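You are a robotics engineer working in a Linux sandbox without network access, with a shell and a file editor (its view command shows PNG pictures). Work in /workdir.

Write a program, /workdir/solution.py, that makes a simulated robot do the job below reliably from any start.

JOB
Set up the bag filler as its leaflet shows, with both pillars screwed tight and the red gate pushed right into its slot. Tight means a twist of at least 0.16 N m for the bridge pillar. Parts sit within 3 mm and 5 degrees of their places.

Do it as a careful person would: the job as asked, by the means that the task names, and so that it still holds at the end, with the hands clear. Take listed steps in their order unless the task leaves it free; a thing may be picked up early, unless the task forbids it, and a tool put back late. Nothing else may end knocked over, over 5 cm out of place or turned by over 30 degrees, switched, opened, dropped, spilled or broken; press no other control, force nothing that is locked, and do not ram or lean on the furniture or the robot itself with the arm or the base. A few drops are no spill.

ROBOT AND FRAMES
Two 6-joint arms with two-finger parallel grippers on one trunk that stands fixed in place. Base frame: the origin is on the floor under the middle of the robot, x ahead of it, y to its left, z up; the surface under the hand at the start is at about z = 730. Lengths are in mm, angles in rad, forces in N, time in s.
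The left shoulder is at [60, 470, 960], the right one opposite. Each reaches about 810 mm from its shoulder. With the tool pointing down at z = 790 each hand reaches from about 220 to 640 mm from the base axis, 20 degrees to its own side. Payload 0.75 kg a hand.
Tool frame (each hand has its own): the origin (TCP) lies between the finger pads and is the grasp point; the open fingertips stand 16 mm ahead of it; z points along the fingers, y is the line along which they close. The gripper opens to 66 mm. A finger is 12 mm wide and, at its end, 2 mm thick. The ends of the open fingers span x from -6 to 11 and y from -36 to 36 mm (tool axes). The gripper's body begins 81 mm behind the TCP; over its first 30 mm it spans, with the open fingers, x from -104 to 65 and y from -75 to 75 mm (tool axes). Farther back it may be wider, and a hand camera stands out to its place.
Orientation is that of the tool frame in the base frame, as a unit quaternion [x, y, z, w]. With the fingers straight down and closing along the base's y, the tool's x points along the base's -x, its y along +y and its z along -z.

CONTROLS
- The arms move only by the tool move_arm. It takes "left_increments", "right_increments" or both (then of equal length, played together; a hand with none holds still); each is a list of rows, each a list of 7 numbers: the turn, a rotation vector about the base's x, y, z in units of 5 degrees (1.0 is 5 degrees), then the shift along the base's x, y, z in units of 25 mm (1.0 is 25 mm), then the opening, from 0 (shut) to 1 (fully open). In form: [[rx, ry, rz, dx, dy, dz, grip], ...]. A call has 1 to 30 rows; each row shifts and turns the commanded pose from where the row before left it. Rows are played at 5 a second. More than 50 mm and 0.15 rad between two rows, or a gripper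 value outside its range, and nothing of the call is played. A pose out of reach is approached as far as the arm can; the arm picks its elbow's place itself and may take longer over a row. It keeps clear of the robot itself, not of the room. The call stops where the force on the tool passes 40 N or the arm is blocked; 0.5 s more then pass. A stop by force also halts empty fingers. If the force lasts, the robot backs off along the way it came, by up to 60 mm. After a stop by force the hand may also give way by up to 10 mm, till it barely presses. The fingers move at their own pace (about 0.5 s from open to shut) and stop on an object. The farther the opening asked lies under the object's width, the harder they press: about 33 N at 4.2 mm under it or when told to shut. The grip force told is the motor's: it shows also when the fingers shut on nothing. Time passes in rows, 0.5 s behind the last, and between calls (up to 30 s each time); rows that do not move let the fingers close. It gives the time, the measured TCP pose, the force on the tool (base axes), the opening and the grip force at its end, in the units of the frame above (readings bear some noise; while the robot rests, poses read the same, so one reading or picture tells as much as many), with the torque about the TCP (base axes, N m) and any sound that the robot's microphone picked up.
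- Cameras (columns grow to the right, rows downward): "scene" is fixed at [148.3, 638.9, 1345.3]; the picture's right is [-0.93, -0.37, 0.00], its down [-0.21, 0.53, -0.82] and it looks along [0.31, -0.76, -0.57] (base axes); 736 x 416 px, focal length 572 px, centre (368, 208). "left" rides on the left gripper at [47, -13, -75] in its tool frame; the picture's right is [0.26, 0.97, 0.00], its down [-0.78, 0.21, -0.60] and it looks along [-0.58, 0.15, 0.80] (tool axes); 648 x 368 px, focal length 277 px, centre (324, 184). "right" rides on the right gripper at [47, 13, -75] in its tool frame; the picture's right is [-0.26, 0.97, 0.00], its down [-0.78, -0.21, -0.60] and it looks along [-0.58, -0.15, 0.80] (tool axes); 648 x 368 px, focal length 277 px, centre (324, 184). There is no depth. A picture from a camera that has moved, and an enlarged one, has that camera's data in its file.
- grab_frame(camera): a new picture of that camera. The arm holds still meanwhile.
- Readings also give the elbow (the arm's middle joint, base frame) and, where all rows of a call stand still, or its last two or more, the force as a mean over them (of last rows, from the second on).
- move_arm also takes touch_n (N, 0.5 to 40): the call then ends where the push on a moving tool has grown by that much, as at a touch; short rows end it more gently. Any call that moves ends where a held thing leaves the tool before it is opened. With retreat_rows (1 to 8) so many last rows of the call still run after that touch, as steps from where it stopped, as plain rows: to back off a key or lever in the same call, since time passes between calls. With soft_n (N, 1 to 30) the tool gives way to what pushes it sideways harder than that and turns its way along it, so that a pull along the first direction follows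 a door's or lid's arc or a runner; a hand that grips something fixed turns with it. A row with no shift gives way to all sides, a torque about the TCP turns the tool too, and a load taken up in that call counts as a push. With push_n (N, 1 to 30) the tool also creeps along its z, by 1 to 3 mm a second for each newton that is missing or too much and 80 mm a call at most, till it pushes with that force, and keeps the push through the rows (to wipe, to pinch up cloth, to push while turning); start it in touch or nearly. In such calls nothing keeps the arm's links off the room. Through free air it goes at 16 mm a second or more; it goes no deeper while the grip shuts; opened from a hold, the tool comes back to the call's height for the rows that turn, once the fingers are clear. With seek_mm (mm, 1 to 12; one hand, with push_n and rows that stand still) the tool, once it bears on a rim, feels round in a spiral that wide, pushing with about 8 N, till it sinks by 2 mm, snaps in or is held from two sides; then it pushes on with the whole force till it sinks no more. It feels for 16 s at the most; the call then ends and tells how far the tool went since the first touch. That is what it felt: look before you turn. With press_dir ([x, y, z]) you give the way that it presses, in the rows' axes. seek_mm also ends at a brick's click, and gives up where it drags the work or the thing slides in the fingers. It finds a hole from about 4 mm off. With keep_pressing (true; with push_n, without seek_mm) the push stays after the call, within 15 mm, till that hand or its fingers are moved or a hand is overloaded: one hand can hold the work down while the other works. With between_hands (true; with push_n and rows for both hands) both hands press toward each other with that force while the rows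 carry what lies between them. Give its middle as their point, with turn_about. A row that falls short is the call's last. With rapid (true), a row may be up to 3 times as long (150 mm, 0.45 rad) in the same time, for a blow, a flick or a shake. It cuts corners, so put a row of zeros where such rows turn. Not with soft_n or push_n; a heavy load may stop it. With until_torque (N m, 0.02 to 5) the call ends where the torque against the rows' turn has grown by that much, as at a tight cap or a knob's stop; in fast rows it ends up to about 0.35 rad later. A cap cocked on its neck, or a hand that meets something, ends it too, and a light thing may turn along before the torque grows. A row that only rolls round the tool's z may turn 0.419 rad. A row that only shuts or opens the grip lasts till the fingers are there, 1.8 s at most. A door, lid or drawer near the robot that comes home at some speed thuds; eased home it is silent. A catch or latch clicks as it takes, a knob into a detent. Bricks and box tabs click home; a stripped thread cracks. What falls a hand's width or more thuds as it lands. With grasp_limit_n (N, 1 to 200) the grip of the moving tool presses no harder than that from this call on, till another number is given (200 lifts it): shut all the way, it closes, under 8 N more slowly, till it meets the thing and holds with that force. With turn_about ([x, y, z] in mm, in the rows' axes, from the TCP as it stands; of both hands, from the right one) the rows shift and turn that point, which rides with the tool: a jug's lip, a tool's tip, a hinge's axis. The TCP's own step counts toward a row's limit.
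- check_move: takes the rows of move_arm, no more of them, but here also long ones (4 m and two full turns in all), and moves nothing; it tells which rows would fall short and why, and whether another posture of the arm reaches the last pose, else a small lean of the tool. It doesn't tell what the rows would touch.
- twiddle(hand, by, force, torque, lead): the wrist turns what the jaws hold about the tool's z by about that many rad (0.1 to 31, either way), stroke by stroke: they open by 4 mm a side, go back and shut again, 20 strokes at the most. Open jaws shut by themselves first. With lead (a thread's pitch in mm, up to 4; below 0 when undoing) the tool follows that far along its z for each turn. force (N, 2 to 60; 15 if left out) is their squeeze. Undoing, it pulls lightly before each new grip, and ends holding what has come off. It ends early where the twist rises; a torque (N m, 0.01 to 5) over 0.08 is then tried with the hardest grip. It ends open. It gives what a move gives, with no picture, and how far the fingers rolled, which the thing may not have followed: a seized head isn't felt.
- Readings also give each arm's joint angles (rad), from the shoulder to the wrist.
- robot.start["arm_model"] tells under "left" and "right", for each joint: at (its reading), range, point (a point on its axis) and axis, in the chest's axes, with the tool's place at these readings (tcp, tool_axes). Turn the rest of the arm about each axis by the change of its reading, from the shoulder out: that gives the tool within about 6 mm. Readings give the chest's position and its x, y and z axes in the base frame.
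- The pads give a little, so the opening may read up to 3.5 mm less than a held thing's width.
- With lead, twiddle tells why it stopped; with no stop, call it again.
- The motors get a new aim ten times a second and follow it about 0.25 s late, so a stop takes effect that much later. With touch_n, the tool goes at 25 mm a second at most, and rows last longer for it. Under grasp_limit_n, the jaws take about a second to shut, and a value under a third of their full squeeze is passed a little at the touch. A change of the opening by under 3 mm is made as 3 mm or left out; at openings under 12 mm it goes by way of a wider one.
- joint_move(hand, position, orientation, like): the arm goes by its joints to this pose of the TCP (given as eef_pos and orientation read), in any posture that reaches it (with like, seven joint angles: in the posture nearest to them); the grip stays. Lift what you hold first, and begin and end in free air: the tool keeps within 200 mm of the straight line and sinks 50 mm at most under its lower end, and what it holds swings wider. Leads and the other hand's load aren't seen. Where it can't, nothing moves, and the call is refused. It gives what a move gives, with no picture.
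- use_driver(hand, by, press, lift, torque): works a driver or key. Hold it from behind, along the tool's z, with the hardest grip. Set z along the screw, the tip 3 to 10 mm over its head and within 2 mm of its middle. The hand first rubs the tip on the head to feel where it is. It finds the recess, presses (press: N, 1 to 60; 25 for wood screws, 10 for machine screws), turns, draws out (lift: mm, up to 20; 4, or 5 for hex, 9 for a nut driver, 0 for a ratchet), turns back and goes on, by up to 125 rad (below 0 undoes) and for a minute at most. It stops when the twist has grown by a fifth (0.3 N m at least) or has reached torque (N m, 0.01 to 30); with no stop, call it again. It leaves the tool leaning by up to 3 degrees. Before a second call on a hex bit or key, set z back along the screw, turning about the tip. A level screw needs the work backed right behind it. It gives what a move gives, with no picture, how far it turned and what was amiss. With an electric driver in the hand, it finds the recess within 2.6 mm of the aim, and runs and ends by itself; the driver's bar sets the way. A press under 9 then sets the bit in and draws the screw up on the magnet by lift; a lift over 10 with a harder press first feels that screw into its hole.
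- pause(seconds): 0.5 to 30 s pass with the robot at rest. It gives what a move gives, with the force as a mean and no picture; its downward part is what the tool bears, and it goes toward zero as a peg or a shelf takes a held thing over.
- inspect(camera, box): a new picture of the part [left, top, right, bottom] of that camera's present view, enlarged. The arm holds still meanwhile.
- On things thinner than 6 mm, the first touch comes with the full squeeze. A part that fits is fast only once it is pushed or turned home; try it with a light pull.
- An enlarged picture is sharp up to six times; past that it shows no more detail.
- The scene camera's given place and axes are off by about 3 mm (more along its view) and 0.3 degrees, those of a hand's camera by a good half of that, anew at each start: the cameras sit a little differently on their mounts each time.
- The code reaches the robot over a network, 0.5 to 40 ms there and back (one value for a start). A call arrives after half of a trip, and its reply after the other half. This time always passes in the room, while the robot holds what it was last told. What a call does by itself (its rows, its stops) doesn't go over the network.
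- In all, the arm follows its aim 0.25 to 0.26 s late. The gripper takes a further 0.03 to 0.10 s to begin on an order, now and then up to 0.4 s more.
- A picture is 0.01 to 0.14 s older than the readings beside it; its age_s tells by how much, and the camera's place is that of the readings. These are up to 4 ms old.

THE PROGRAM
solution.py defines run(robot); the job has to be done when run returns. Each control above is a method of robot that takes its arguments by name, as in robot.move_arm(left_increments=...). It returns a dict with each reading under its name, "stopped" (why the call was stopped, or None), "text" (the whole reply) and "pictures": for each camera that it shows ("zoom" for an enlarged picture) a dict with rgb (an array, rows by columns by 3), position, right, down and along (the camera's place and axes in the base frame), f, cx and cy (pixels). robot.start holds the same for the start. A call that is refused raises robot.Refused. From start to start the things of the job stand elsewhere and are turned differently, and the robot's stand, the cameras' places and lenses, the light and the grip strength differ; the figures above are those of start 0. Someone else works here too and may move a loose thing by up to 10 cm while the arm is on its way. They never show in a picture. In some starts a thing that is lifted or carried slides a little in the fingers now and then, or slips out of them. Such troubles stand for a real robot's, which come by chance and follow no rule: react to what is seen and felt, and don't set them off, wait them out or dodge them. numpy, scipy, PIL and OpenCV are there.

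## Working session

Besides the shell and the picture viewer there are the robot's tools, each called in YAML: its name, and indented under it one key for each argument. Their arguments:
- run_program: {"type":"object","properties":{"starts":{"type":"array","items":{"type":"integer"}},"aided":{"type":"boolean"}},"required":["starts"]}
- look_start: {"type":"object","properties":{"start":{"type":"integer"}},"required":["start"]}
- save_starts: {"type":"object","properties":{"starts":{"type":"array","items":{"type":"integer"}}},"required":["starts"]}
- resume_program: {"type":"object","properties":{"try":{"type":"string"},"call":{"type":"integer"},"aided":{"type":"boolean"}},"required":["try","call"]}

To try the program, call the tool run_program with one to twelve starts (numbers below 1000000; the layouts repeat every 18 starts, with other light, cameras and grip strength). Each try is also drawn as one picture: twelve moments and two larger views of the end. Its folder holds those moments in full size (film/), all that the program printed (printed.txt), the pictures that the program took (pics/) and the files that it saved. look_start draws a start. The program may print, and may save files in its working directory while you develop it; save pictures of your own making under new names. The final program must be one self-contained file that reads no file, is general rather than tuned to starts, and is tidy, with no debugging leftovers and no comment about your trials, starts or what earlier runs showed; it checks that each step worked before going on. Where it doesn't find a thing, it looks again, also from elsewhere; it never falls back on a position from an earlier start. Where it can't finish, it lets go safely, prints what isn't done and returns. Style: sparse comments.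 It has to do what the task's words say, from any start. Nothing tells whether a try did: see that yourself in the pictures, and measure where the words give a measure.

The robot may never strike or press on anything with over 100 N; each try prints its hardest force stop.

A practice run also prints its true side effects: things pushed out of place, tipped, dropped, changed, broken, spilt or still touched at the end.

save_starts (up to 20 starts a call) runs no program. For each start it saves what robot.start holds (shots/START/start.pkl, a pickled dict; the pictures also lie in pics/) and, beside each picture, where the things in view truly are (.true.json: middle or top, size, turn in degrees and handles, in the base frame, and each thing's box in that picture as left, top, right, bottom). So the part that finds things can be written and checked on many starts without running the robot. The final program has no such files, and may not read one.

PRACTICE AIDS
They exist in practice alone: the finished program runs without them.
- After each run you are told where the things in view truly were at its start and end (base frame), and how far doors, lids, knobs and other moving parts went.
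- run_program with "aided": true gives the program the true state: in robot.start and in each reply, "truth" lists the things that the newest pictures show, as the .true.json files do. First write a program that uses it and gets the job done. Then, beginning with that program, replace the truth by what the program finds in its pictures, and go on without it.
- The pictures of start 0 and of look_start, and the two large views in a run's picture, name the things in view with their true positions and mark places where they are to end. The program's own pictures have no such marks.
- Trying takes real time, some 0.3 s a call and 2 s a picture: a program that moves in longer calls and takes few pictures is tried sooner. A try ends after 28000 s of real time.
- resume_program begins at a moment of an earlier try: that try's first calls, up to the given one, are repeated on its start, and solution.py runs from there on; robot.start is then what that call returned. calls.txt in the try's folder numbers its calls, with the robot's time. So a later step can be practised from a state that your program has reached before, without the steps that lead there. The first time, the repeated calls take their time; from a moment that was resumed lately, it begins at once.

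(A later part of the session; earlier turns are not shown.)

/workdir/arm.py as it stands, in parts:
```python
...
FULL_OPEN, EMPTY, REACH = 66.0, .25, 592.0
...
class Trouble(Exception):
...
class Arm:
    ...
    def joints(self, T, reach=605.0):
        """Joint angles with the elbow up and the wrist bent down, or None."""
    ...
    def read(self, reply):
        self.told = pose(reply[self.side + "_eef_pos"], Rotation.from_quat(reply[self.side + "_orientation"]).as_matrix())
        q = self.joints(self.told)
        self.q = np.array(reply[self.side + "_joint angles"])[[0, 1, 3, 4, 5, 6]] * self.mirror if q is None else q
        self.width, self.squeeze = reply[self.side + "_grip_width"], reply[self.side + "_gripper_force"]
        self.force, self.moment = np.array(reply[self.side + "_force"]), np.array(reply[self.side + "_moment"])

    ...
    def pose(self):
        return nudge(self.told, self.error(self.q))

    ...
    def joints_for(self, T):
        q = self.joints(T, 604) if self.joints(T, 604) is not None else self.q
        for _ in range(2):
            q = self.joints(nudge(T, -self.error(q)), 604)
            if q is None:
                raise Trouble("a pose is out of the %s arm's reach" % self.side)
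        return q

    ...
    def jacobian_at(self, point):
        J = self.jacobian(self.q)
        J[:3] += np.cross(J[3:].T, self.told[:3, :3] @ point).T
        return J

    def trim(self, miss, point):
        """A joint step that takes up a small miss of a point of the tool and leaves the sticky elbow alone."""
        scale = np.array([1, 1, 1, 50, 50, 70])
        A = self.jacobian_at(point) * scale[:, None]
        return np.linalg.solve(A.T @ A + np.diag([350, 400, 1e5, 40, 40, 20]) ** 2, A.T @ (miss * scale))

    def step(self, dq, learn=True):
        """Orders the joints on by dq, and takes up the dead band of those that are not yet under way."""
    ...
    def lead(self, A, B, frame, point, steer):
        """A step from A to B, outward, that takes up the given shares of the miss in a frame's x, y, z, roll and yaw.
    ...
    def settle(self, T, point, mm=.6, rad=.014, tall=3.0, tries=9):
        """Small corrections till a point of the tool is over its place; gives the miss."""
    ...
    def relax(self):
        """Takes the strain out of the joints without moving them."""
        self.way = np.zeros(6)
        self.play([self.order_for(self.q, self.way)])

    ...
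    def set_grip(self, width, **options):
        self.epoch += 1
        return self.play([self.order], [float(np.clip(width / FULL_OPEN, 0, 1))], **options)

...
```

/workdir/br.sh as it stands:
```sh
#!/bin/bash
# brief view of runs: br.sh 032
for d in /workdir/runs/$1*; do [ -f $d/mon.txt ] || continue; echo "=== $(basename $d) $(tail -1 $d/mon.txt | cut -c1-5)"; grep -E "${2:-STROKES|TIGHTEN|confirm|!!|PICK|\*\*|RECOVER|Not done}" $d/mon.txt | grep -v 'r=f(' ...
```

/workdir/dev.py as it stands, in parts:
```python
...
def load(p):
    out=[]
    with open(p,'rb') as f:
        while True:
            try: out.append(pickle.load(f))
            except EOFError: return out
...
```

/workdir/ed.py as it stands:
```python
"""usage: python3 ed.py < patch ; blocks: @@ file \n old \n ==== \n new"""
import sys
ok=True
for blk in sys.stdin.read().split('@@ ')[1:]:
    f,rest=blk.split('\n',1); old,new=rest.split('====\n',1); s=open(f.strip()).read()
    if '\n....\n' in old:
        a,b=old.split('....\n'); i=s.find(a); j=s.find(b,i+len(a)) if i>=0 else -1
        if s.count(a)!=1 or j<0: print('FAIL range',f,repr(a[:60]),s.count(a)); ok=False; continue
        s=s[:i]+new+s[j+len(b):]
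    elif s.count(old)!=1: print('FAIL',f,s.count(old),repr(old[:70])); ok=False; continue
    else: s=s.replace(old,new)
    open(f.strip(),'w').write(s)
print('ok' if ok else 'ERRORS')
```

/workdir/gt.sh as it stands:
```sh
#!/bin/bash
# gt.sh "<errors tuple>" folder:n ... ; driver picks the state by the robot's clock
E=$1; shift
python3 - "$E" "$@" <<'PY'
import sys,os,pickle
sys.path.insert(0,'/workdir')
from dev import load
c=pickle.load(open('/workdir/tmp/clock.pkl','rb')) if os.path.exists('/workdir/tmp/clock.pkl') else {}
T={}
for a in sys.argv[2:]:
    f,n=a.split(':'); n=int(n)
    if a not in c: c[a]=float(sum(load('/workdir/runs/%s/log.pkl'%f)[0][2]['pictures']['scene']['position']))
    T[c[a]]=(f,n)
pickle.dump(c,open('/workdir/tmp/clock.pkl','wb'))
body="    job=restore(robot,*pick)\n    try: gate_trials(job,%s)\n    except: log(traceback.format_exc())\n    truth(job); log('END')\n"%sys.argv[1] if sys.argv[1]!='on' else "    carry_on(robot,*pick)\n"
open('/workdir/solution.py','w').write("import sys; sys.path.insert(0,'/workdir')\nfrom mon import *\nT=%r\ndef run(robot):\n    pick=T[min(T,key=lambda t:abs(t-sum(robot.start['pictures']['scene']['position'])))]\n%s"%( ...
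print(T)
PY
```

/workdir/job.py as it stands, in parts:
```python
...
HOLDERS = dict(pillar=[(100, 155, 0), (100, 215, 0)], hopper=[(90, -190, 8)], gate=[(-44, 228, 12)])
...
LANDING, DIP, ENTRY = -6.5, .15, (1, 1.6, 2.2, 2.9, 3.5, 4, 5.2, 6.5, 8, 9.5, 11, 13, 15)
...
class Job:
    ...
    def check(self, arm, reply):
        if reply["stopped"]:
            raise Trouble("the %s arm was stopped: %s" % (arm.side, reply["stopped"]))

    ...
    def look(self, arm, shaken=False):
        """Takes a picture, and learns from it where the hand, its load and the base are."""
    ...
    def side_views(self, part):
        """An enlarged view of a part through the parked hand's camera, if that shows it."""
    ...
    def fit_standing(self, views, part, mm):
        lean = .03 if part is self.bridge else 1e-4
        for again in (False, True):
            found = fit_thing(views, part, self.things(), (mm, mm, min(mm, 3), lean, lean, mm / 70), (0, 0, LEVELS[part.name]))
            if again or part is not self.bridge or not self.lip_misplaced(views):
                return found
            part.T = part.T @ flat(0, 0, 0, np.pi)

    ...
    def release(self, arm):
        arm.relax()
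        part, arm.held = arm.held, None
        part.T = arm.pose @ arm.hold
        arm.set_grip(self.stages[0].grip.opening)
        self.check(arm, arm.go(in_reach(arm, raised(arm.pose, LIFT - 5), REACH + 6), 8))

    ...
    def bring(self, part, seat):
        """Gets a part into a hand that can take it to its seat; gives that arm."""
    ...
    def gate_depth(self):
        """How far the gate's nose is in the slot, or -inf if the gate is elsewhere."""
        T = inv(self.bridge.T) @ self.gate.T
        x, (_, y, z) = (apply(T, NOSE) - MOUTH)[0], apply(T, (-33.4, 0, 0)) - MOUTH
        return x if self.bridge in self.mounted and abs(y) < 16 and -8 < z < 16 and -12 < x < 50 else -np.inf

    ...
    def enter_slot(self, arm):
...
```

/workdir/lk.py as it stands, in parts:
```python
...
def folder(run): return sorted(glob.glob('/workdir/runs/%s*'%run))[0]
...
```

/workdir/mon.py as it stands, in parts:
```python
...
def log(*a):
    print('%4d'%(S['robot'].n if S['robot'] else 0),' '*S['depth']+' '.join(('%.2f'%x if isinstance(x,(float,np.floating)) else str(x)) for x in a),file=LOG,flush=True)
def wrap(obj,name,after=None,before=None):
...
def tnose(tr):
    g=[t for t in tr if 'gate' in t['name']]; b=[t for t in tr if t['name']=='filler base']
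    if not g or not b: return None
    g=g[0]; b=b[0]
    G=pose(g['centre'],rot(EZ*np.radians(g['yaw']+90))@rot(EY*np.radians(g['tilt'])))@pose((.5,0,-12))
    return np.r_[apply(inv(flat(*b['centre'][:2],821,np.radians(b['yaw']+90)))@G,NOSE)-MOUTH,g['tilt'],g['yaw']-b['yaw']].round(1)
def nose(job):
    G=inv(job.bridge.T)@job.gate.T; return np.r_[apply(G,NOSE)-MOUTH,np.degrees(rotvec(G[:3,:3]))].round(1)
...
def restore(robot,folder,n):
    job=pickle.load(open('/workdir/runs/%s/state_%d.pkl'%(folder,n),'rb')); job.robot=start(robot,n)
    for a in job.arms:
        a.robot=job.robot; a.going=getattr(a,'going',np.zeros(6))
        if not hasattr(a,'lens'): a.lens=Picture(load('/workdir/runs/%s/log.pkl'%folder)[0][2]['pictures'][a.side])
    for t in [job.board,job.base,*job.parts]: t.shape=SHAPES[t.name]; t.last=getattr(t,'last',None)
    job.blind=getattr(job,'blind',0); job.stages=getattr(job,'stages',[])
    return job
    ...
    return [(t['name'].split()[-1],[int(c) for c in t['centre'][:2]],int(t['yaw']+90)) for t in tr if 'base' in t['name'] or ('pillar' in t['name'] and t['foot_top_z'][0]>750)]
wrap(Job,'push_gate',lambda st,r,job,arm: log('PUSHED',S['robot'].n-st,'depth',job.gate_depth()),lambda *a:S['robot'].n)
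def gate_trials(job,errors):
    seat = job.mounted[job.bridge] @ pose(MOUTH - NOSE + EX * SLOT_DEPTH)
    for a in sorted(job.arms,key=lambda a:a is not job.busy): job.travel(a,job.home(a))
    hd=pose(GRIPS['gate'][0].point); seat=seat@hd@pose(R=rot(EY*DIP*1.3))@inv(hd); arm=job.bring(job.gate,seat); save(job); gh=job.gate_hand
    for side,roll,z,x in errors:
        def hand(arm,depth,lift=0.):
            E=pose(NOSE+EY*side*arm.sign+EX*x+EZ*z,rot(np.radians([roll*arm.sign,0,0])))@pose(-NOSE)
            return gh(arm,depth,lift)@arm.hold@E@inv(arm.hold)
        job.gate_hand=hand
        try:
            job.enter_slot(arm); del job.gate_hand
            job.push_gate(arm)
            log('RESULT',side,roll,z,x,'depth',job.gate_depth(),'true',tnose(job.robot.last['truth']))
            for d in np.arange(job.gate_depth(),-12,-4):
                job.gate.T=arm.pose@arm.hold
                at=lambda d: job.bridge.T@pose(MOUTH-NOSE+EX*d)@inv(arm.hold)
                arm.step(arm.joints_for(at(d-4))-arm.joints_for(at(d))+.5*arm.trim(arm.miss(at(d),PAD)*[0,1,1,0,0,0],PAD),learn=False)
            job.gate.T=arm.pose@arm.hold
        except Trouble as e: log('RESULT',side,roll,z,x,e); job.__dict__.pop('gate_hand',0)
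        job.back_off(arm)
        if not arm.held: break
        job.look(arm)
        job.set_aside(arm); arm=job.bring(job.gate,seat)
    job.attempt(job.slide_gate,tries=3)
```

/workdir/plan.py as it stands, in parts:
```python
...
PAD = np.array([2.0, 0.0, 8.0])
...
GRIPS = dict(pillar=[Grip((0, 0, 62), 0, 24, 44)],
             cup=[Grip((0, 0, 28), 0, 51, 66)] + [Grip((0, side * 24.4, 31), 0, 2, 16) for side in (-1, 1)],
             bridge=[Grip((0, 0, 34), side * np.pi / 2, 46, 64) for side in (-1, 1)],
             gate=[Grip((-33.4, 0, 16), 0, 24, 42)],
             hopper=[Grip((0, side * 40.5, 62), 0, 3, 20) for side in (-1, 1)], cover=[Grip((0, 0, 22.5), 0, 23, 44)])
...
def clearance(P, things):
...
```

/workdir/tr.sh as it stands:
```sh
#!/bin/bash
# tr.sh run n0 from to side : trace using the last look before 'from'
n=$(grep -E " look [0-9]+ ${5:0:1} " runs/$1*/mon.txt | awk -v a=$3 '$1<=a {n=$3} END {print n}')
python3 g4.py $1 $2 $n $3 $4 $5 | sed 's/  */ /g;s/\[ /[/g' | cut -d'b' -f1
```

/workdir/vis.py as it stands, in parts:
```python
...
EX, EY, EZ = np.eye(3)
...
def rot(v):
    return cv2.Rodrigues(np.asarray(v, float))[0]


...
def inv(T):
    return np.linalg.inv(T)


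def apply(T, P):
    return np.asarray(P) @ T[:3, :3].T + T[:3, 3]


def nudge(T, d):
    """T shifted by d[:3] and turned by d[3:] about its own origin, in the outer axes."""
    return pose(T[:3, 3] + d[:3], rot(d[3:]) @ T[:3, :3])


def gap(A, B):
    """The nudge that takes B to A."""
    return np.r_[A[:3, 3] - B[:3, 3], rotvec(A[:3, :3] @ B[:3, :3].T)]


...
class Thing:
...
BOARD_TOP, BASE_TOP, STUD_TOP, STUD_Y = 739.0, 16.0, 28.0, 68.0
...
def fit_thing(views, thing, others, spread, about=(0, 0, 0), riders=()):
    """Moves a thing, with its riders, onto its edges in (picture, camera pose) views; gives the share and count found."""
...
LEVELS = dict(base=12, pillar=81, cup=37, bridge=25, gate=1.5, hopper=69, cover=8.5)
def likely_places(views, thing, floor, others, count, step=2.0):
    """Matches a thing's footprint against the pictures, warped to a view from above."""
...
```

```bash
cd /workdir && for r in "916 972" "1106 1153"; do set -- $r; awk -v a=$1 -v b=$2 '$1>=a && $1<=b' runs/048_start14/mon.txt | sed 's/  */ /g;s/\[ /[/g' | grep -E "NOSE|lower|hold" | sed -E 's/(gate [0-9.]+\/[0-9]+ ){3}//; s/surp \[[^]]*\]//' | cut -c1-200 | tail -9;  ./tr.sh 048 559 $(($2-22)) $2 left; done
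```

```text
 932 NOSE [-54.2 83.9 -69. 1.1 0.4 0.1] true [-53.3 84. -68.6 1. 0. ]
 932 look 45 l [364.1 91.6 797.2]  base [0. 0.06 0.02] cam 0.79/737 SIDE1 gate 0.22/38 gate 0.09/24 cam 0.94/222 base 0.91/69 hold [-0.76 0.23 -1. 0.07 0.11 -0.09]
 936 NOSE [-22.8 2.8 31. -0.1 8.5 7.3] true [-21.4 3.2 31. 8. 7. ]
 936 look 46 l [400.6 2. 906.7]  base [0.07 -0.01 0.01] cam 0.81/631 SIDE1 gate 0.78/127 gate 0.15/41 cam 0.88/375 base 0.79/210 hold [-0.59 0.24 -1.49 0.18 0.11 -0.14]
 940 NOSE [-10.6 2.1 13.1 -0.1 8.4 7.4] true [-9.4 2.2 13. 8. 7. ]
 940 look 47 l [412.3 1.3 889.3]  base [-0.01 0.04 0.03] cam 0.81/643 SIDE1 gate 0.87/139 gate 0.18/47 cam 0.86/374 base 0.76/212 hold [-0.84 0.12 -0.85 0.28 -0.15 -0.13]
 952 lower 9 to 1.20 reached -1.20 off [-0.48 0.67 0.41 0.42 0.16 0.13] F [-3.8 4.5 2.9]
 972 NOSE [3.4 -0.5 -0.4 1.7 -5.4 1.6] true [6.4 -0.4 -6.8 6. 1. ]
 972 look 48 l [428. 5.7 859.6]  base [5.3 -0.02 -0.31] cam 0.58/550 SIDE1 gate 0.06/17 gate 0.10/30 cam 0.98/104 base 0.63/135 hold [-0.28 -0.05 -0.79 0.35 -22.24 -0.08]
950 true [-7.4 4.2 4. ] t 8 y 7 | pad [-4.4 -4.7 13.8] rpy [0.2 8.4 7.6] d [0.3 0.3 -2. ] 
951 true [-7.4 4.2 2. ] t 8 y 7 | pad [-4.2 -4.1 12.4] rpy [0.2 8.4 7.7] d [-0.1 -0.2 -2.1] 
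952 true [-7.1 5.3 0.6] t 7 y 7 | pad [-4.7 -4. 9.3] rpy [0.5 8.8 7.8] d [0.2 -0.3 -2. ] 
953 true [-6.1 5.3 0.6] t 7 y 7 | pad [-4.2 -4.1 9. ] rpy [0.4 8.7 7.8] d [1.1 -0.4 -1. ] 
954 true [-4.8 3.3 0.2] t 6 y 7 | pad [-2.6 -5. 7.6] rpy [0.1 8.8 7.6] d [2.2 -2.1 1.8] 
955 true [-3.9 3.9 0.2] t 6 y 8 | pad [-1.4 -5.5 7.7] rpy [0.1 8.8 7.8] d [1.4 0.7 -0. ] 
956 true [-3.8 3.3 0.2] t 6 y 7 | pad [-1.3 -5.2 7.4] rpy [0.3 8.9 7.8] d [1.5 0.4 -0.3] 
957 true [-2.8 3.3 0.2] t 6 y 7 | pad [-1. -5.1 7.4] rpy [0.2 8.9 7.6] d [1.6 0.3 -0.1] 
958 true [1.4 4.4 0.8] t 5 y 7 | pad [2.7 -4.6 6.8] rpy [0.1 9.1 7.9] d [1.5 0.6 -0.2] 
959 true [1.4 3. -0.2] t 5 y 8 | pad [3.4 -5.9 6.6] rpy [-0.1 9.3 7.9] d [0.5 -1.6 0. ] 
960 true [2.4 2. -0.2] t 5 y 8 | pad [4. -6.9 6.6] rpy [-0.5 9.4 7.9] d [0.5 -1.6 0.1] 
961 true [4.4 1. -0.2] t 5 y 8 | pad [6.3 -8.3 6.6] rpy [-0.8 9.2 8.1] d [0.6 -1.9 0. ] 
962 true [4.4 -0. -0.2] t 5 y 8 | pad [7.2 -9.3 6.5] rpy [-0.9 9.3 8.4] d [0.5 -1.6 -0.1] 
963 true [5.3 0.6 -0.2] t 5 y 9 | pad [7.5 -9.7 6.2] rpy [-0.9 9.3 8.6] d [0.4 -0. -0.2] 
964 true [6.5 0.6 -0.5] t 4 y 9 | pad [9. -10. 4.9] rpy [-1.2 10.1 7.7] d [1. 1.2 -1.6] 
965 true [7.1 0.1 -0.3] t 2 y 8 | pad [8.8 -9.2 2.9] rpy [-0.8 11.1 6.5] d [1. 1.5 -1.4] 
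966 true [7.2 0.4 -1.3] t 2 y 7 | pad [8.6 -7.5 0.9] rpy [-0.3 12.6 5.1] d [0.7 3.4 -2.2] 
967 true [8.2 0.3 0.3] t -2 y 5 | pad [8.4 -5.1 -1. ] rpy [0.1 13.9 4.1] d [1.1 2.3 -1.7] 
968 true [9.4 -0.4 0.9] t -3 y 4 | pad [9.2 -4.1 -2. ] rpy [0.1 14.7 3.5] d [1.1 2. -1.1] 
969 true [8.9 -0.7 0.9] t -6 y 2 | pad [8.6 -2.2 -5.2] rpy [0.5 15.7 2.6] d [1.5 2.5 -1.3] 
970 true [8.9 -0.3 0.9] t -6 y 1 | pad [8.5 -0.4 -5.9] rpy [1. 16.1 1.9] d [1.4 1.4 -0.5] 
1118 NOSE [-58.9 86.4 -68.7 0.4 0.9 0.2] true [-57.1 87. -68. 0. 0. ]
1118 look 70 l [361.7 94.3 797.3]  base [0.06 -0.01 0.03] cam 0.83/747 SIDE1 gate 0.83/135 gate 0.10/27 cam 0.94/198 base 1.00/43 hold [0.09 -0.05 -1.13 -0.02 0.6 -0. ]
1122 NOSE [-29.8 4.8 7. -0.7 23.4 7.6] true [-28. 5.1 6.5 23. 8. ]
1122 look 71 l [403.5 4.5 902. ]  base [-0.08 -0.05 0.01] cam 0.89/700 SIDE1 gate 0.96/147 gate 0.83/127 cam 0.86/324 base 0.74/172 hold [1.03 0.04 2.65 -0.06 15.26 0.01]
1126 NOSE [-11.6 4.9 6.8 0.4 9. 7.9] true [-10.8 5.8 6.4 9. 8. ]
1126 look 72 l [410.3 3. 885.8]  base [0.05 0.03 0. ] cam 0.87/714 SIDE1 gate 0.98/148 gate 0.02/5 cam 0.89/435 base 0.81/247 hold [0.91 0.04 2.92 -0.12 15.4 0.01]
1132 lower 5 to 1.20 reached 0.95 off [-0.67 -0.11 -0.37 0.45 -0.24 0.19] F [-3.5 6.1 3.7]
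1153 NOSE [9.2 0.3 0.2 2. -8. 1.6] true [6.6 -0.4 -10.6 9. 1. ]
1153 look 73 l [427.5 6.1 858.8]  base [0. 0. 0.] cam 0.57/547 SIDE1 gate 0.05/13 gate 0.09/26 cam 0.99/125 base 0.54/148 base 0.55/149 hold [0.23 -0.2 2.39 -0.09 -13.5 -0. ]
1131 true [-6.5 5.9 -0. ] t 8 y 8 | pad [-4.4 -4.1 10.4] rpy [0.8 8.6 7.9] d [0.7 -0.2 -2. ] 
1132 true [-5.5 5.9 -0. ] t 8 y 8 | pad [-3.8 -4.6 9.6] rpy [0.6 8.4 7.9] d [0.8 -0.4 -2.1] 
1133 true [-1.2 3.9 -0.4] t 7 y 8 | pad [1.1 -5.6 8.8] rpy [-0.3 8.4 7.8] d [2. -3. 2.] 
1134 true [-1.2 3.9 -0.4] t 7 y 8 | pad [1.3 -5.7 8.8] rpy [-0.2 8.4 7.7] d [1.6 0.6 -1.8] 
1135 true [1.4 3. -0.2] t 5 y 8 | pad [2.2 -6.7 6.6] rpy [-0.1 8.9 7.5] d [1.7 0.5 -1.7] 
1136 true [1.4 4. -0.2] t 5 y 8 | pad [2.9 -5.5 6.1] rpy [0.2 9.2 7.5] d [1.4 2.3 -0.7] 
1137 true [2.6 4. 0.5] t 4 y 8 | pad [3.2 -5.4 5.9] rpy [0.4 9.8 7.6] d [1.6 0.6 -0.3] 
1138 true [1.9 4. 0.1] t 3 y 8 | pad [2.9 -5.3 4.8] rpy [0. 10.5 7.6] d [1.6 0.6 -0.1] 
1139 true [2.6 4. 0.5] t 4 y 8 | pad [3.4 -5.6 5.2] rpy [0.1 10.8 7.7] d [2.2 -0.1 3.1] 
1140 true [2.6 3. 0.5] t 4 y 8 | pad [3.8 -6.2 5.3] rpy [-0.1 10.8 7.8] d [0.5 -1.6 0.4] 
1141 true [3.5 2.6 0.5] t 4 y 9 | pad [4.7 -8.2 5.4] rpy [-0.4 10.7 7.9] d [-0.1 -1.8 -0.2] 
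1142 true [4.4 1.2 0.5] t 4 y 10 | pad [6.4 -10.1 5.7] rpy [-0.7 10.6 7.8] d [0.6 -1.9 0.1] 
1143 true [6.4 1.2 0.5] t 4 y 10 | pad [8.3 -10. 5.7] rpy [-0.8 10.7 7.6] d [0.5 -1.6 -0.1] 
1144 true [6.4 1.2 0.5] t 4 y 10 | pad [8.4 -10. 5.7] rpy [-0.8 10.7 7.7] d [0.4 -0. -0.3] 
1145 true [6.9 1.3 -0.3] t 2 y 10 | pad [8.9 -10.5 3.6] rpy [-1.3 12. 7.3] d [1. 1.2 -2.7] 
1146 true [7.2 0.7 0.4] t 1 y 9 | pad [8.5 -9.2 1.6] rpy [-0.5 13. 6.2] d [1. 1.6 -2.4] 
1147 true [7.2 0.4 -2.3] t 2 y 7 | pad [8.8 -7.4 -0.6] rpy [-0.2 15.2 4.9] d [1.1 2.6 -3.7] 
1148 true [8.4 0.9 0.6] t -4 y 6 | pad [8.7 -5.8 -3.4] rpy [0.1 16.9 3.8] d [1. 2.5 -2.8] 
1149 true [9.8 1.3 0.9] t -6 y 5 | pad [9. -4.1 -5. ] rpy [0.4 17.8 3.2] d [0.6 3.3 -2. ] 
1150 true [10.2 0.3 1.3] t -8 y 2 | pad [9.1 -1.3 -6.9] rpy [1. 19.5 2.1] d [1.3 2.8 -2.2] 
1151 true [10.3 -0.3 0.9] t -9 y 1 | pad [9.4 -0.1 -8.2] rpy [0.9 20.1 2.1] d [1.4 1.7 -1.2] 
```

```bash
cd /workdir && python3 g4.py 048 559 47 960 972 left | sed 's/  */ /g;s/\[ /[/g' | awk -F'base' '{printf "%s ", $2}'; echo; grep -E "^ 97[2-4] .*TRUTH" runs/048_start14/mon.txt | cut -c1-300; python3 - <<'EOF'
import cv2,pickle,numpy as np
d=pickle.load(open('/workdir/runs/048_start14/l048.pkl','rb'))
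a=cv2.resize(d['rgb'][...,::-1],None,fx=1.5,fy=1.5); 
b=cv2.imread('/workdir/runs/048_start14/s048.jpg'); b=cv2.resize(b,(a.shape[1],a.shape[0]))
cv2.imwrite('/workdir/tmp/a.png',np.vstack([a,b]))
from dev import load
L=load('/workdir/runs/048_start14/log.pkl')
for i in range(957,971):
    n,k,r=L[i-559]
    if n=='move_arm': print(i,np.round(r['left_joint angles'],3),r['left_force'],[ (t['centre'],t['tilt']) for t in r['truth'] if t['name']=='hopper bridge'])
EOF
```

```text
 [511.0, 1.0]  [511.0, 1.0]  [511.0, 1.0]  [511.0, 1.0]  [511.0, 1.0]  [511.0, 1.0]  [511.0, 1.0]  [511.0, 1.0]  [511.0, 1.0]  [511.0, 1.0]  [511.0, 1.0] 
957 [ 1.09  0.83  0.    0.97 -0.47  1.19  1.29] [-6.6, 9.6, 1.5] [([506.0, 1.0, 840.0], 0)]
958 [ 1.08  0.84  0.    0.95 -0.47  1.19  1.29] [-7.0, 10.8, 0.2] [([506.0, 1.0, 840.0], 0)]
959 [ 1.08  0.84  0.    0.94 -0.46  1.19  1.29] [-3.4, 3.7, 2.0] [([506.0, 1.0, 840.0], 0)]
960 [ 1.08  0.84  0.    0.94 -0.46  1.19  1.29] [-8.6, 14.6, 0.2] [([506.0, 1.0, 840.0], 0)]
961 [ 1.07  0.85  0.    0.92 -0.46  1.19  1.29] [-8.7, 14.0, 0.4] [([506.0, 1.0, 840.0], 0)]
962 [ 1.07  0.86  0.    0.91 -0.46  1.2   1.29] [-8.4, 14.4, 1.1] [([506.0, 1.0, 840.0], 0)]
963 [ 1.07  0.86  0.    0.9  -0.45  1.2   1.29] [-8.2, 15.1, 0.5] [([507.0, 1.0, 840.0], 0)]
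964 [ 1.06  0.86  0.    0.9  -0.44  1.2   1.26] [1.6, -3.2, 2.3] [([507.0, 1.0, 840.0], 0)]
965 [ 1.06  0.86  0.    0.9  -0.41  1.19  1.23] [0.1, -1.9, 2.8] [([507.0, 1.0, 840.0], 0)]
966 [ 1.05  0.86  0.    0.9  -0.39  1.19  1.19] [-0.5, 0.9, 1.4] [([507.0, 1.0, 840.0], 0)]
967 [ 1.04  0.86  0.    0.9  -0.36  1.2   1.15] [-1.4, 0.2, 1.4] [([507.0, 1.0, 840.0], 2)]
968 [ 1.03  0.86  0.    0.9  -0.35  1.2   1.13] [0.4, -1.4, 2.1] [([507.0, 1.0, 840.0], 3)]
969 [ 1.03  0.86  0.    0.91 -0.33  1.19  1.1 ] [2.1, -5.4, 2.5] [([506.0, 1.0, 841.0], 4)]
970 [ 1.02  0.86  0.    0.91 -0.32  1.2   1.08] [-2.8, 1.8, 1.7] [([506.0, 1.0, 841.0], 5)]
```

View /workdir/tmp/a.png

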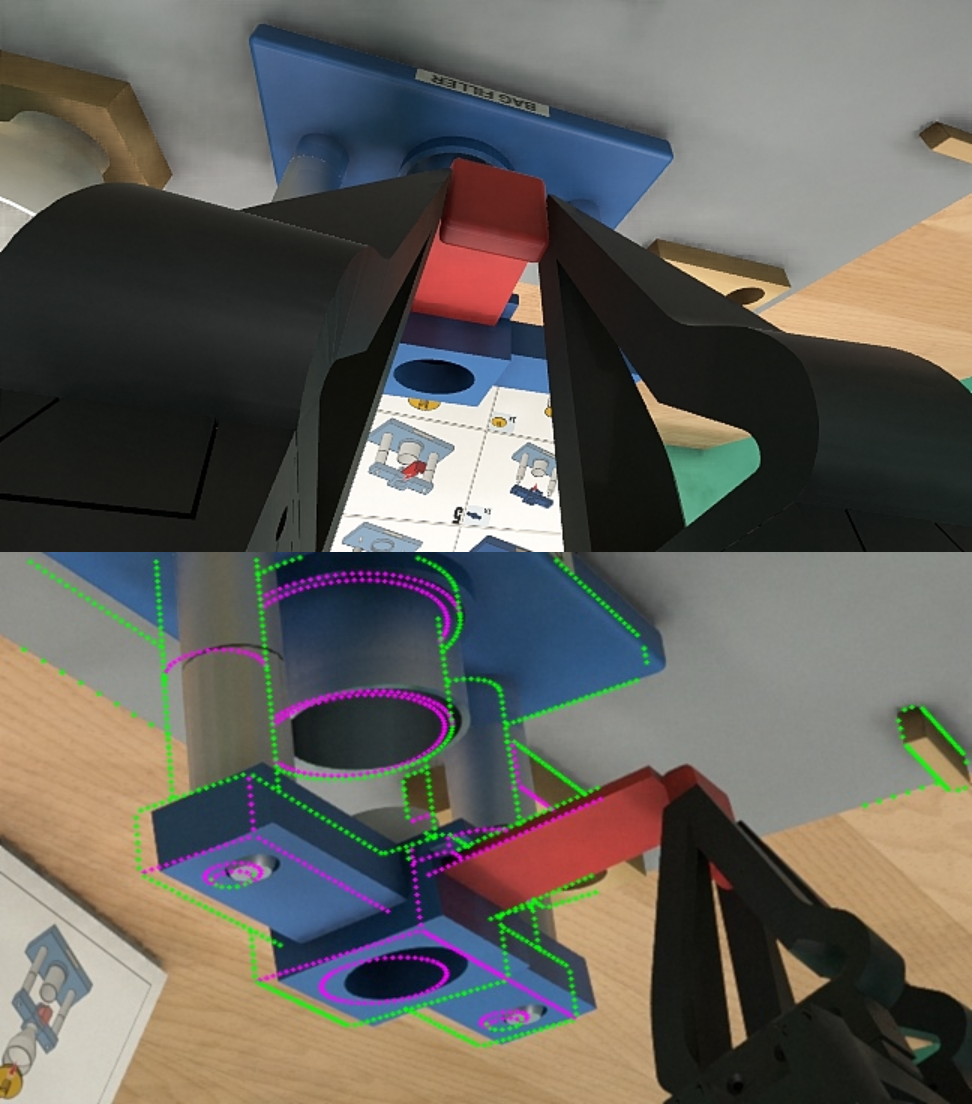

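```bash
cd /workdir && cat > jq.py <<'EOF'
"""ordered minus read joints (mrad): jq.py run n0 from to side"""
import sys; from lk import *; from job import *
run=sys.argv[1]; L=load(folder(run)+'/log.pkl'); n0,a,b=map(int,sys.argv[2:5]); side=sys.argv[5]
import glob
st=sorted(glob.glob(folder(run)+'/state_*.pkl'))[0]
arm=[x for x in pickle.load(open(st,'rb')).arms if x.side==side][0]
order=None; last=None
for i,(n,k,r) in enumerate(L[:b-n0+1]):
    if n=='joint_move' and k['hand']==side: order=pose(k['position'],Rotation.from_quat(k['orientation']).as_matrix())
    if n=='move_arm' and side+'_increments' in k and order is not None:
        for row in k[side+'_increments']: order=nudge(order,np.r_[np.array(row[3:6])*25,np.array(row[:3])*np.radians(5)])
        arm.read(r); o=arm.joints(order,700)
        if i+n0>=a and last is not None: print(i+n0,'do',((o-last[0])*1e3).round().astype(int),'dq',((arm.q-last[1])*1e3).round().astype(int),'lag',((o-arm.q)*1e3).round().astype(int),'F',arm.force.round().astype(int),'w',round(np.linalg.norm(order[:3,3]-order[:3,2]*arm.hand-arm.shoulder)))
        last=o,arm.q
EOF
python3 jq.py 048 559 950 970 left | sed 's/  */ /g;s/\[ /[/g'
```

```text
950 do [1 3 1 0 -2 -2] dq [2 0 7 1 -7 -1] lag [3 -6 -6 3 4 -1] F [1 -3 3] w 560
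951 do [1 3 1 -2 -3 -2] dq [1 0 5 1 -4 -4] lag [3 -3 -10 0 5 1] F [1 -2 4] w 560
952 do [1 3 1 -1 -5 -1] dq [0 9 -8 -5 6 3] lag [3 -9 -2 4 -6 -3] F [-4 4 3] w 560
953 do [2 3 -3 -2 -3 0] dq [0 0 3 2 -5 -2] lag [5 -5 -7 0 -5 0] F [-4 4 2] w 560
954 do [2 4 -12 -1 -3 2] dq [3 4 -4 -5 -7 5] lag [4 -6 -15 4 0 -4] F [-6 10 1] w 562
955 do [3 3 -6 -2 4 4] dq [1 7 -14 -1 9 1] lag [6 -10 -7 2 -5 0] F [-6 14 1] w 562
956 do [4 3 -6 -6 2 7] dq [1 1 -1 -2 2 4] lag [9 -8 -11 -2 -5 4] F [-8 12 1] w 563
957 do [4 3 -6 -6 1 7] dq [1 -2 3 -1 -4 2] lag [12 -4 -20 -8 1 9] F [-7 10 2] w 563
958 do [4 3 -6 -4 3 6] dq [7 10 -18 -6 6 8] lag [9 -11 -8 -6 -2 6] F [-7 11 0] w 564
959 do [0 5 -9 -2 0 0] dq [1 5 -9 -5 1 2] lag [8 -11 -8 -3 -3 4] F [-3 4 2] w 565
960 do [0 4 -9 -2 0 0] dq [2 1 -4 -4 -3 0] lag [6 -8 -13 0 0 4] F [-9 15 0] w 566
961 do [0 5 -10 -1 0 -6] dq [2 9 -16 -1 3 -2] lag [4 -11 -7 -1 -3 0] F [-9 14 0] w 567
962 do [0 5 -9 -1 0 -1] dq [1 8 -15 -3 8 1] lag [3 -14 -1 2 -11 -2] F [-8 14 1] w 568
963 do [1 1 -2 -2 0 4] dq [0 6 -10 0 7 -2] lag [4 -18 7 0 -17 5] F [-8 15 0] w 568
964 do [8 0 0 -21 -2 30] dq [8 -1 2 -20 -12 26] lag [4 -17 5 -2 -8 9] F [2 -3 2] w 568
965 do [8 0 0 -19 0 32] dq [6 0 3 -19 -3 34] lag [6 -17 3 -1 -5 7] F [0 -2 3] w 568
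966 do [11 0 0 -28 7 41] dq [9 1 -1 -27 3 44] lag [8 -18 4 -1 0 4] F [0 1 1] w 568
967 do [10 0 0 -24 2 36] dq [9 -1 3 -25 2 37] lag [10 -16 1 -1 0 3] F [-1 0 1] w 568
968 do [8 0 0 -17 2 25] dq [7 2 -4 -17 2 23] lag [11 -18 5 -1 0 5] F [0 -1 2] w 568
969 do [10 0 0 -20 2 32] dq [6 0 7 -17 -3 28] lag [14 -18 -2 -4 5 9] F [2 -5 2] w 568
970 do [6 0 0 -8 0 17] dq [4 -2 4 -7 2 20] lag [16 -16 -6 -5 3 6] F [-3 2 2] w 568
```

```bash
cd /workdir && python3 ed.py <<'EOF'
@@ arm.py
        axes, free = np.kron(np.eye(2), frame[:3, :3].T)[[0, 1, 2, 3, 5]], [0, 1, 3, 4, 5]
....
        return self.step(dq, learn=False)
====
        axes = np.kron(np.eye(2), frame[:3, :3].T)[[0, 1, 2, 3, 5]] * np.c_[[.3, 1, 1, 50, 40]]
        J, ahead = self.jacobian_at(point), gap(B @ pose(point), A @ pose(point))
        bend = np.clip(np.linalg.solve(J, ahead)[2], -.04, 0)
        wanted = axes @ (ahead - J[:, 2] * bend) + axes @ self.miss(A, point) * steer
        for free in ([0, 1, 3, 4, 5], [0, 3, 4, 5]):
            dq = np.eye(6)[2] * bend
            dq[free] = np.linalg.lstsq(axes @ J[:, free], wanted, rcond=None)[0]
            if dq[1] >= 0:
                return self.step(dq, learn=False)
@@ job.py
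NOSE, MOUTH, SLOT_DEPTH = np.array([36.4, 0, 0]), np.array([-23.0, 0, 21]), 41.0
====
NOSE, HANDLE, MOUTH, SLOT_DEPTH = np.array([36.4, 0, 0]), np.array(GRIPS["gate"][0].point), np.array([-23.0, 0, 21]), 41.0
@@ job.py
        self.busy, self.blind = self.arms[0], 0
====
        self.busy, self.blind, self.hold_seen = self.arms[0], 0, False
@@ job.py
        self.follow_base(view, 3 if shaken else .4)
....
        for spread, needed in ((mm, .55), (8, .7)):
====
        self.follow_base(view, 3 if shaken else .4, [] if shaken else [part for part in self.mounted if part not in self.pillars])
        return view

    def follow_base(self, view, mm, riders):
        before = self.base.T
        for spread, needed in ((mm, .55), (8, .7)):
@@ job.py
        """Finds how the held part lies in the fingers; it may have slid down between them."""
....
                arm.hold, arm.gripped = hold, arm.width
====
        """Finds how the held part lies in the fingers; it may have slid or swung down between them."""
        if arm.width > EMPTY:
            others = [Thing(t.name, t.shape, inv(arm.pose) @ t.T) for t in self.mounted]
            down, fits, views = -arm.pose[2, :3], [(0, arm.hold)], [(pic, arm.mount)]
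            guesses = [(0, 0, 1), (0, 0, 3), (9, 0, 2), (18, 0, 2), (27, 0, 2)]
            if arm.held is self.gate:
                views += [(side, inv(arm.pose) @ cam) for side, cam in self.side_views(self.gate)]
                guesses[3:] = [(0, swing, 3) for swing in (-.28, .28, .55, .8)]
            skew = .03 if arm.gripped < 10 else .004
            for slid, swing, wide in guesses:
                part = Thing(arm.held.name, arm.held.shape, pose(PAD + down * slid, rot(arm.hold[:3, 1] * swing)) @ pose(-PAD) @ arm.hold)
                share, count = fit_thing(views, part, others, (2 * wide, .5, 2 * wide, skew, .04 * wide, skew), apply(inv(arm.hold), PAD))
                doubt = 20 * (slid < 20) if arm.slipped else 15 * bool(slid or swing) + 3 * (wide > 1)
                fits.append((count * (2 - 1 / max(share, .1)) * (count > 27) - doubt, part.T))
            score, hold = max(fits, key=lambda fit: fit[0])
            if score > 0 or not arm.slipped:
                arm.hold, arm.gripped, self.hold_seen = hold, arm.width, score > 0
@@ job.py
        """How far the gate's nose is in the slot, or -inf if the gate is elsewhere."""
....
        return x if self.bridge in self.mounted and abs(y) < 16 and -8 < z < 16 and -12 < x < 50 else -np.inf
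====
        """How far the gate is in the slot, judged by its handle, or -inf if it is elsewhere."""
        x, y, z = apply(inv(self.gate_at(0)) @ self.gate.T, HANDLE) - HANDLE
        return x if self.bridge in self.mounted and abs(y) < 16 and -14 < z < 16 and -12 < x < 50 else -np.inf

    def gate_at(self, depth):
        return self.bridge.T @ pose(MOUTH - NOSE + EX * depth)
@@ job.py
        arm.set_grip(0, grasp_limit_n=9)
        self.look(arm)
====
        arm.set_grip(0, grasp_limit_n=9)
        self.look(arm)
        if not self.hold_seen:
            raise Trouble("the gate is not seen in the hand")
@@ job.py
        if self.gate_depth() < 6:
            raise Trouble("the gate does not go into its slot")
====
        astray = np.abs(apply(inv(self.gate_at(0)) @ self.gate.T, NOSE)[1:]).max() > 5
        if self.gate_depth() < 7 or astray and self.hold_seen:
            self.draw_out(arm)
            raise Trouble("the gate does not go into its slot")

    def draw_out(self, arm):
        depth = max(self.gate_depth(), 0)
        for _ in range(int(depth / 3) + 12):
            if depth < -13:
                break
            miss = arm.miss(self.gate_at(depth) @ inv(arm.hold), PAD)
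            back = pose(-self.bridge.T[:3, 0] * 4 + EZ * np.clip(miss[2] + 2, -2, 2)) @ arm.pose
            self.check(arm, arm.step(arm.joints_for(back) - arm.q, learn=False))
            depth -= arm.miss(self.gate_at(depth) @ inv(arm.hold), PAD)[:3] @ self.bridge.T[:3, 0]
        self.gate.T = arm.pose @ arm.hold
@@ job.py
        def reached():
....
    def slide_gate(self):
====
        def reached():
            self.gate.T = arm.pose @ arm.hold
            return apply(inv(self.gate_at(0)) @ self.gate.T, HANDLE)[0] - HANDLE[0]

        for rise in (0, -1, .7, -2):
            if rise:
                arm.settle(at(reached() - 1), PAD, 1, 1, 1.5, 2)
            lag = 0.0
            for _ in range(25):
                depth = reached()
                if lag > 4.5 or depth > SLOT_DEPTH + 1.5:
                    break
                self.check(arm, arm.lead(at(depth), at(depth + 2.5), self.bridge.T, PAD, (0, .5, .6, .5, .3)))
                lag = max(.8 * lag + 2.5 - (reached() - depth), 0)
            arm.relax()
            self.look(arm, shaken=True)
            if reached() > SLOT_DEPTH - 1.7:
                break

    def slide_gate(self):
@@ job.py
                handle = pose(GRIPS["gate"][0].point)
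                self.enter_slot(self.bring(self.gate, seat @ handle @ pose(R=rot(EY * DIP * 1.3)) @ inv(handle)))
====
                self.enter_slot(self.bring(self.gate, seat @ pose(HANDLE, rot(EY * DIP * 1.3)) @ pose(-HANDLE)))
@@ job.py
        part.T = arm.pose @ arm.hold
        arm.set_grip(self.stages[0].grip.opening)
====
        part.T = arm.pose @ arm.hold
        if part is self.gate and self.gate_depth() > 4:
            part.T = self.gate_at(min(self.gate_depth(), SLOT_DEPTH))
        arm.set_grip(self.stages[0].grip.opening)
@@ job.py
            for _ in range(2):
                if arm.held is self.gate and -6 < self.gate_depth() < 12:
....
                return self.release(arm)
====
            if arm.held is self.gate and -6 < self.gate_depth() < 14:
                self.draw_out(arm)
            if arm.held is self.gate and self.gate_depth() > 4:
                return self.release(arm)
@@ job.py
        guesses = [self.board.T @ pose(p) for p in HOLDERS.get(part.name, [])] + [part.last] * (part.last is not None)
....
            if clear and count > 25 and share > best[0]:
====
        guesses = [self.board.T @ pose(p) for p in HOLDERS.get(part.name, [])] + [part.last] * (part.last is not None)
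        if part is self.gate and self.bridge in self.mounted:
            guesses += [self.gate_at(depth) for depth in (10, 20, 30, 40)]
        for T in guesses + likely_places(views, part, BOARD_TOP, others, 4):
            part.T = T
            share, count = self.fit_standing(views, part, 6)
            clear = clearance(apply(part.T, [(0, 0, LEVELS[part.name])]), others[1:]) > 5
            if (clear or part is self.gate and self.gate_depth() > 4) and count > 25 and share > best[0]:
EOF
python3 - <<'EOF'
import re
s=open('/workdir/mon.py').read()
s=s.replace("job.blind=getattr(job,'blind',0);","job.blind=getattr(job,'blind',0); job.hold_seen=False;")
s=s.replace("""            for d in np.arange(job.gate_depth(),-12,-4):
                job.gate.T=arm.pose@arm.hold
                at=lambda d: job.bridge.T@pose(MOUTH-NOSE+EX*d)@inv(arm.hold)
                arm.step(arm.joints_for(at(d-4))-arm.joints_for(at(d))+.5*arm.trim(arm.miss(at(d),PAD)*[0,1,1,0,0,0],PAD),learn=False)
            job.gate.T=arm.pose@arm.hold
""","""            job.draw_out(arm)
""")
s=s.replace("wrap(Job,'push_gate',","wrap(Job,'draw_out',lambda st,r,job,arm: log('DRAWN',S['robot'].n-st,nose(job),'true',tnose(job.robot.last['truth'])),lambda *a:S['robot'].n)\nwrap(Job,'push_gate',")
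open('/workdir/mon.py','w').write(s)
EOF
python3 -c "import mon"; ./gt.sh "((0,0,0,0),(1.5,0,0,0),(-1.5,0,0,0),(0,0,0,1.5),(0,0,0,-1.5),(0,0,1.2,0),(0,0,-1.2,0),(5,0,0,0))" 046_start14:559 044_start4:523 044_start1:579
```

```text
ok
{3103.8: ('046_start14', 559), 2542.3: ('044_start4', 523), 1351.1: ('044_start1', 579)}
```

resume_program:
  try: "046_start14"
  call: 559
  aided: true

```text
start 14: the program ran to its end; ended at 1496 s after 925 calls; force stops 0; side effects: none; picture: runs/051_start14/film.png
truly, at the start (base frame, mm): catch cup middle [484.0, 145.0, 758.0], turned -78.0 degrees; hopper bridge middle [324.0, -16.0, 758.0], turned 99.0 degrees; slide gate middle [406.0, 228.0, 763.0], turned -90.0 degrees; button hopper middle [540.0, -190.0, 782.0], turned -90.0 degrees; hopper cover middle [423.0, -192.0, 754.0], turned 70.0 degrees; bridge pillar middle [550.0, 215.0, 788.0], turned -90.0 degrees; bridge pillar middle [550.0, 155.0, 788.0], turned -90.0 degrees; filler board middle [450.0, 0.0, 744.0], turned -90.0 degrees; filler base middle [510.0, 0.0, 753.0], turned -90.0 degrees
truly, at the end (base frame, mm): catch cup middle [513.0, 0.0, 774.0], turned -86.0 degrees; hopper bridge middle [508.0, 0.0, 840.0], turned -90.0 degrees; slide gate middle [494.0, 0.0, 854.0], turned -90.0 degrees; button hopper middle [542.0, -190.0, 782.0], turned -90.0 degrees; hopper cover middle [425.0, -192.0, 754.0], turned 70.0 degrees; bridge pillar middle [512.0, 68.0, 805.0], turned -99.0 degrees; bridge pillar middle [513.0, -68.0, 805.0], turned -168.0 degrees; filler base middle [512.0, 0.0, 753.0], turned -90.0 degrees; filler board middle [452.0, 0.0, 744.0], turned -90.0 degrees; bag filler leaflet middle [784.0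, 11.0, 863.0], turned -101.0 degrees
```

```bash
cd /workdir && ./br.sh 051 "RESULT|!!|PICK|confirm|Trace|DRAWN|PUSHED" 140
```

```text
=== 051_start14 1484 
 563 PICK gate 1 left t36 w24 az0>0 to [492. 8. 836.] cost 7.4
 630 PUSHED 15 depth 41.77
 630 RESULT 0 0 0 0 depth 41.77 true [41.7 0. -0.6 1. 0. ]
 644 DRAWN 14 [-14.2 -0.3 -1.6 0.3 3. 0.2] true [-14.3 -1. 1.4 1. 0. ]
 673 PICK gate 1 left t30 w24 az5>0 to [492. 8. 836.] cost 6.5
 761 PUSHED 38 depth 38.79
 761 RESULT 1.50 0 0 0 depth 38.79 true [40.5 0. -1.3 2. 0. ]
 775 DRAWN 14 [-18.6 -2.9 -9.5 -0. 9.5 -0.5] true [-11.5 -3. -0.3 2. 0. ]
 804 PICK gate 1 left t30 w24 az3>0 to [491. 7. 836.] cost 6.9
 875 PUSHED 14 depth 41.25
 875 RESULT -1.50 0 0 0 depth 41.25 true [41.9 0. 0. 0. 0. ]
 889 DRAWN 14 [-14.3 0.6 0.1 0.7 2.6 0.2] true [-13.3 0. 2.4 1. 0. ]
 914 PICK gate 1 left t30 w24 az0>0 to [492. 8. 836.] cost 6.3
 974 DRAWN 8 [-12.7 -2.8 4. 1.2 -2.8 3.5] true [-13.7 0.8 -1.3 2. 6. ]
 974 !! enter_slot Trouble the gate does not go into its slot
 974 RESULT 0 0 0 1.50 the gate does not go into its slot
1001 PICK gate 1 left t30 w24 az1>0 to [492. 8. 836.] cost 6.3
1065 PUSHED 17 depth 41.26
1065 RESULT 0 0 0 -1.50 depth 41.26 true [40.2 -1. 1.1 3. 0. ]
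1080 DRAWN 15 [-16.1 -0.7 2.1 0.3 0.2 0.2] true [-16.3 -1. 0.4 1. 0. ]
1105 PICK gate 1 left t30 w24 az0>0 to [492. 8. 836.] cost 6.3
1162 DRAWN 7 [-15.9 -1. 0.6 0.8 0.9 3.1] true [-11.5 2.2 0.4 1. 5. ]
1162 !! enter_slot Trouble the gate does not go into its slot
1162 RESULT 0 0 1.20 0 the gate does not go into its slot
1188 PICK gate 1 left t36 w24 az1>0 to [496. 8. 836.] cost 7.0
1250 DRAWN 9 [-14.3 2.1 4. 1.7 -2.3 4. ] true [-13.6 2.5 -1.3 2. 4. ]
1250 !! enter_slot Trouble the gate does not go into its slot
1250 RESULT 0 0 -1.20 0 the gate does not go into its slot
1276 PICK gate 1 left t30 w24 az0>0 to [492. 8. 836.] cost 6.5
1335 DRAWN 7 [-16.2 3.6 3.2 0.6 -0.1 2.4] true [-16.5 7.2 2.4 1. 5. ]
1335 !! enter_slot Trouble the gate does not go into its slot
1335 RESULT 5 0 0 0 the gate does not go into its slot
1362 PICK gate 1 left t30 w24 az1>0 to [492. 8. 836.] cost 6.4
1453 PUSHED 40 depth 40.04
1455 !! release Trouble a pose is out of the left arm's reach
1458 PICK gate 1 left t30 w24 az0>0 to [499. 7. 842.] cost 3.2
1478 PUSHED 5 depth 40.84
1482 confirm gate [-0.54 -1.61 0.35 -0.01 -0.03 0.21] gate 0.77/60 gate 0.77/60 gate 0.77/60
```

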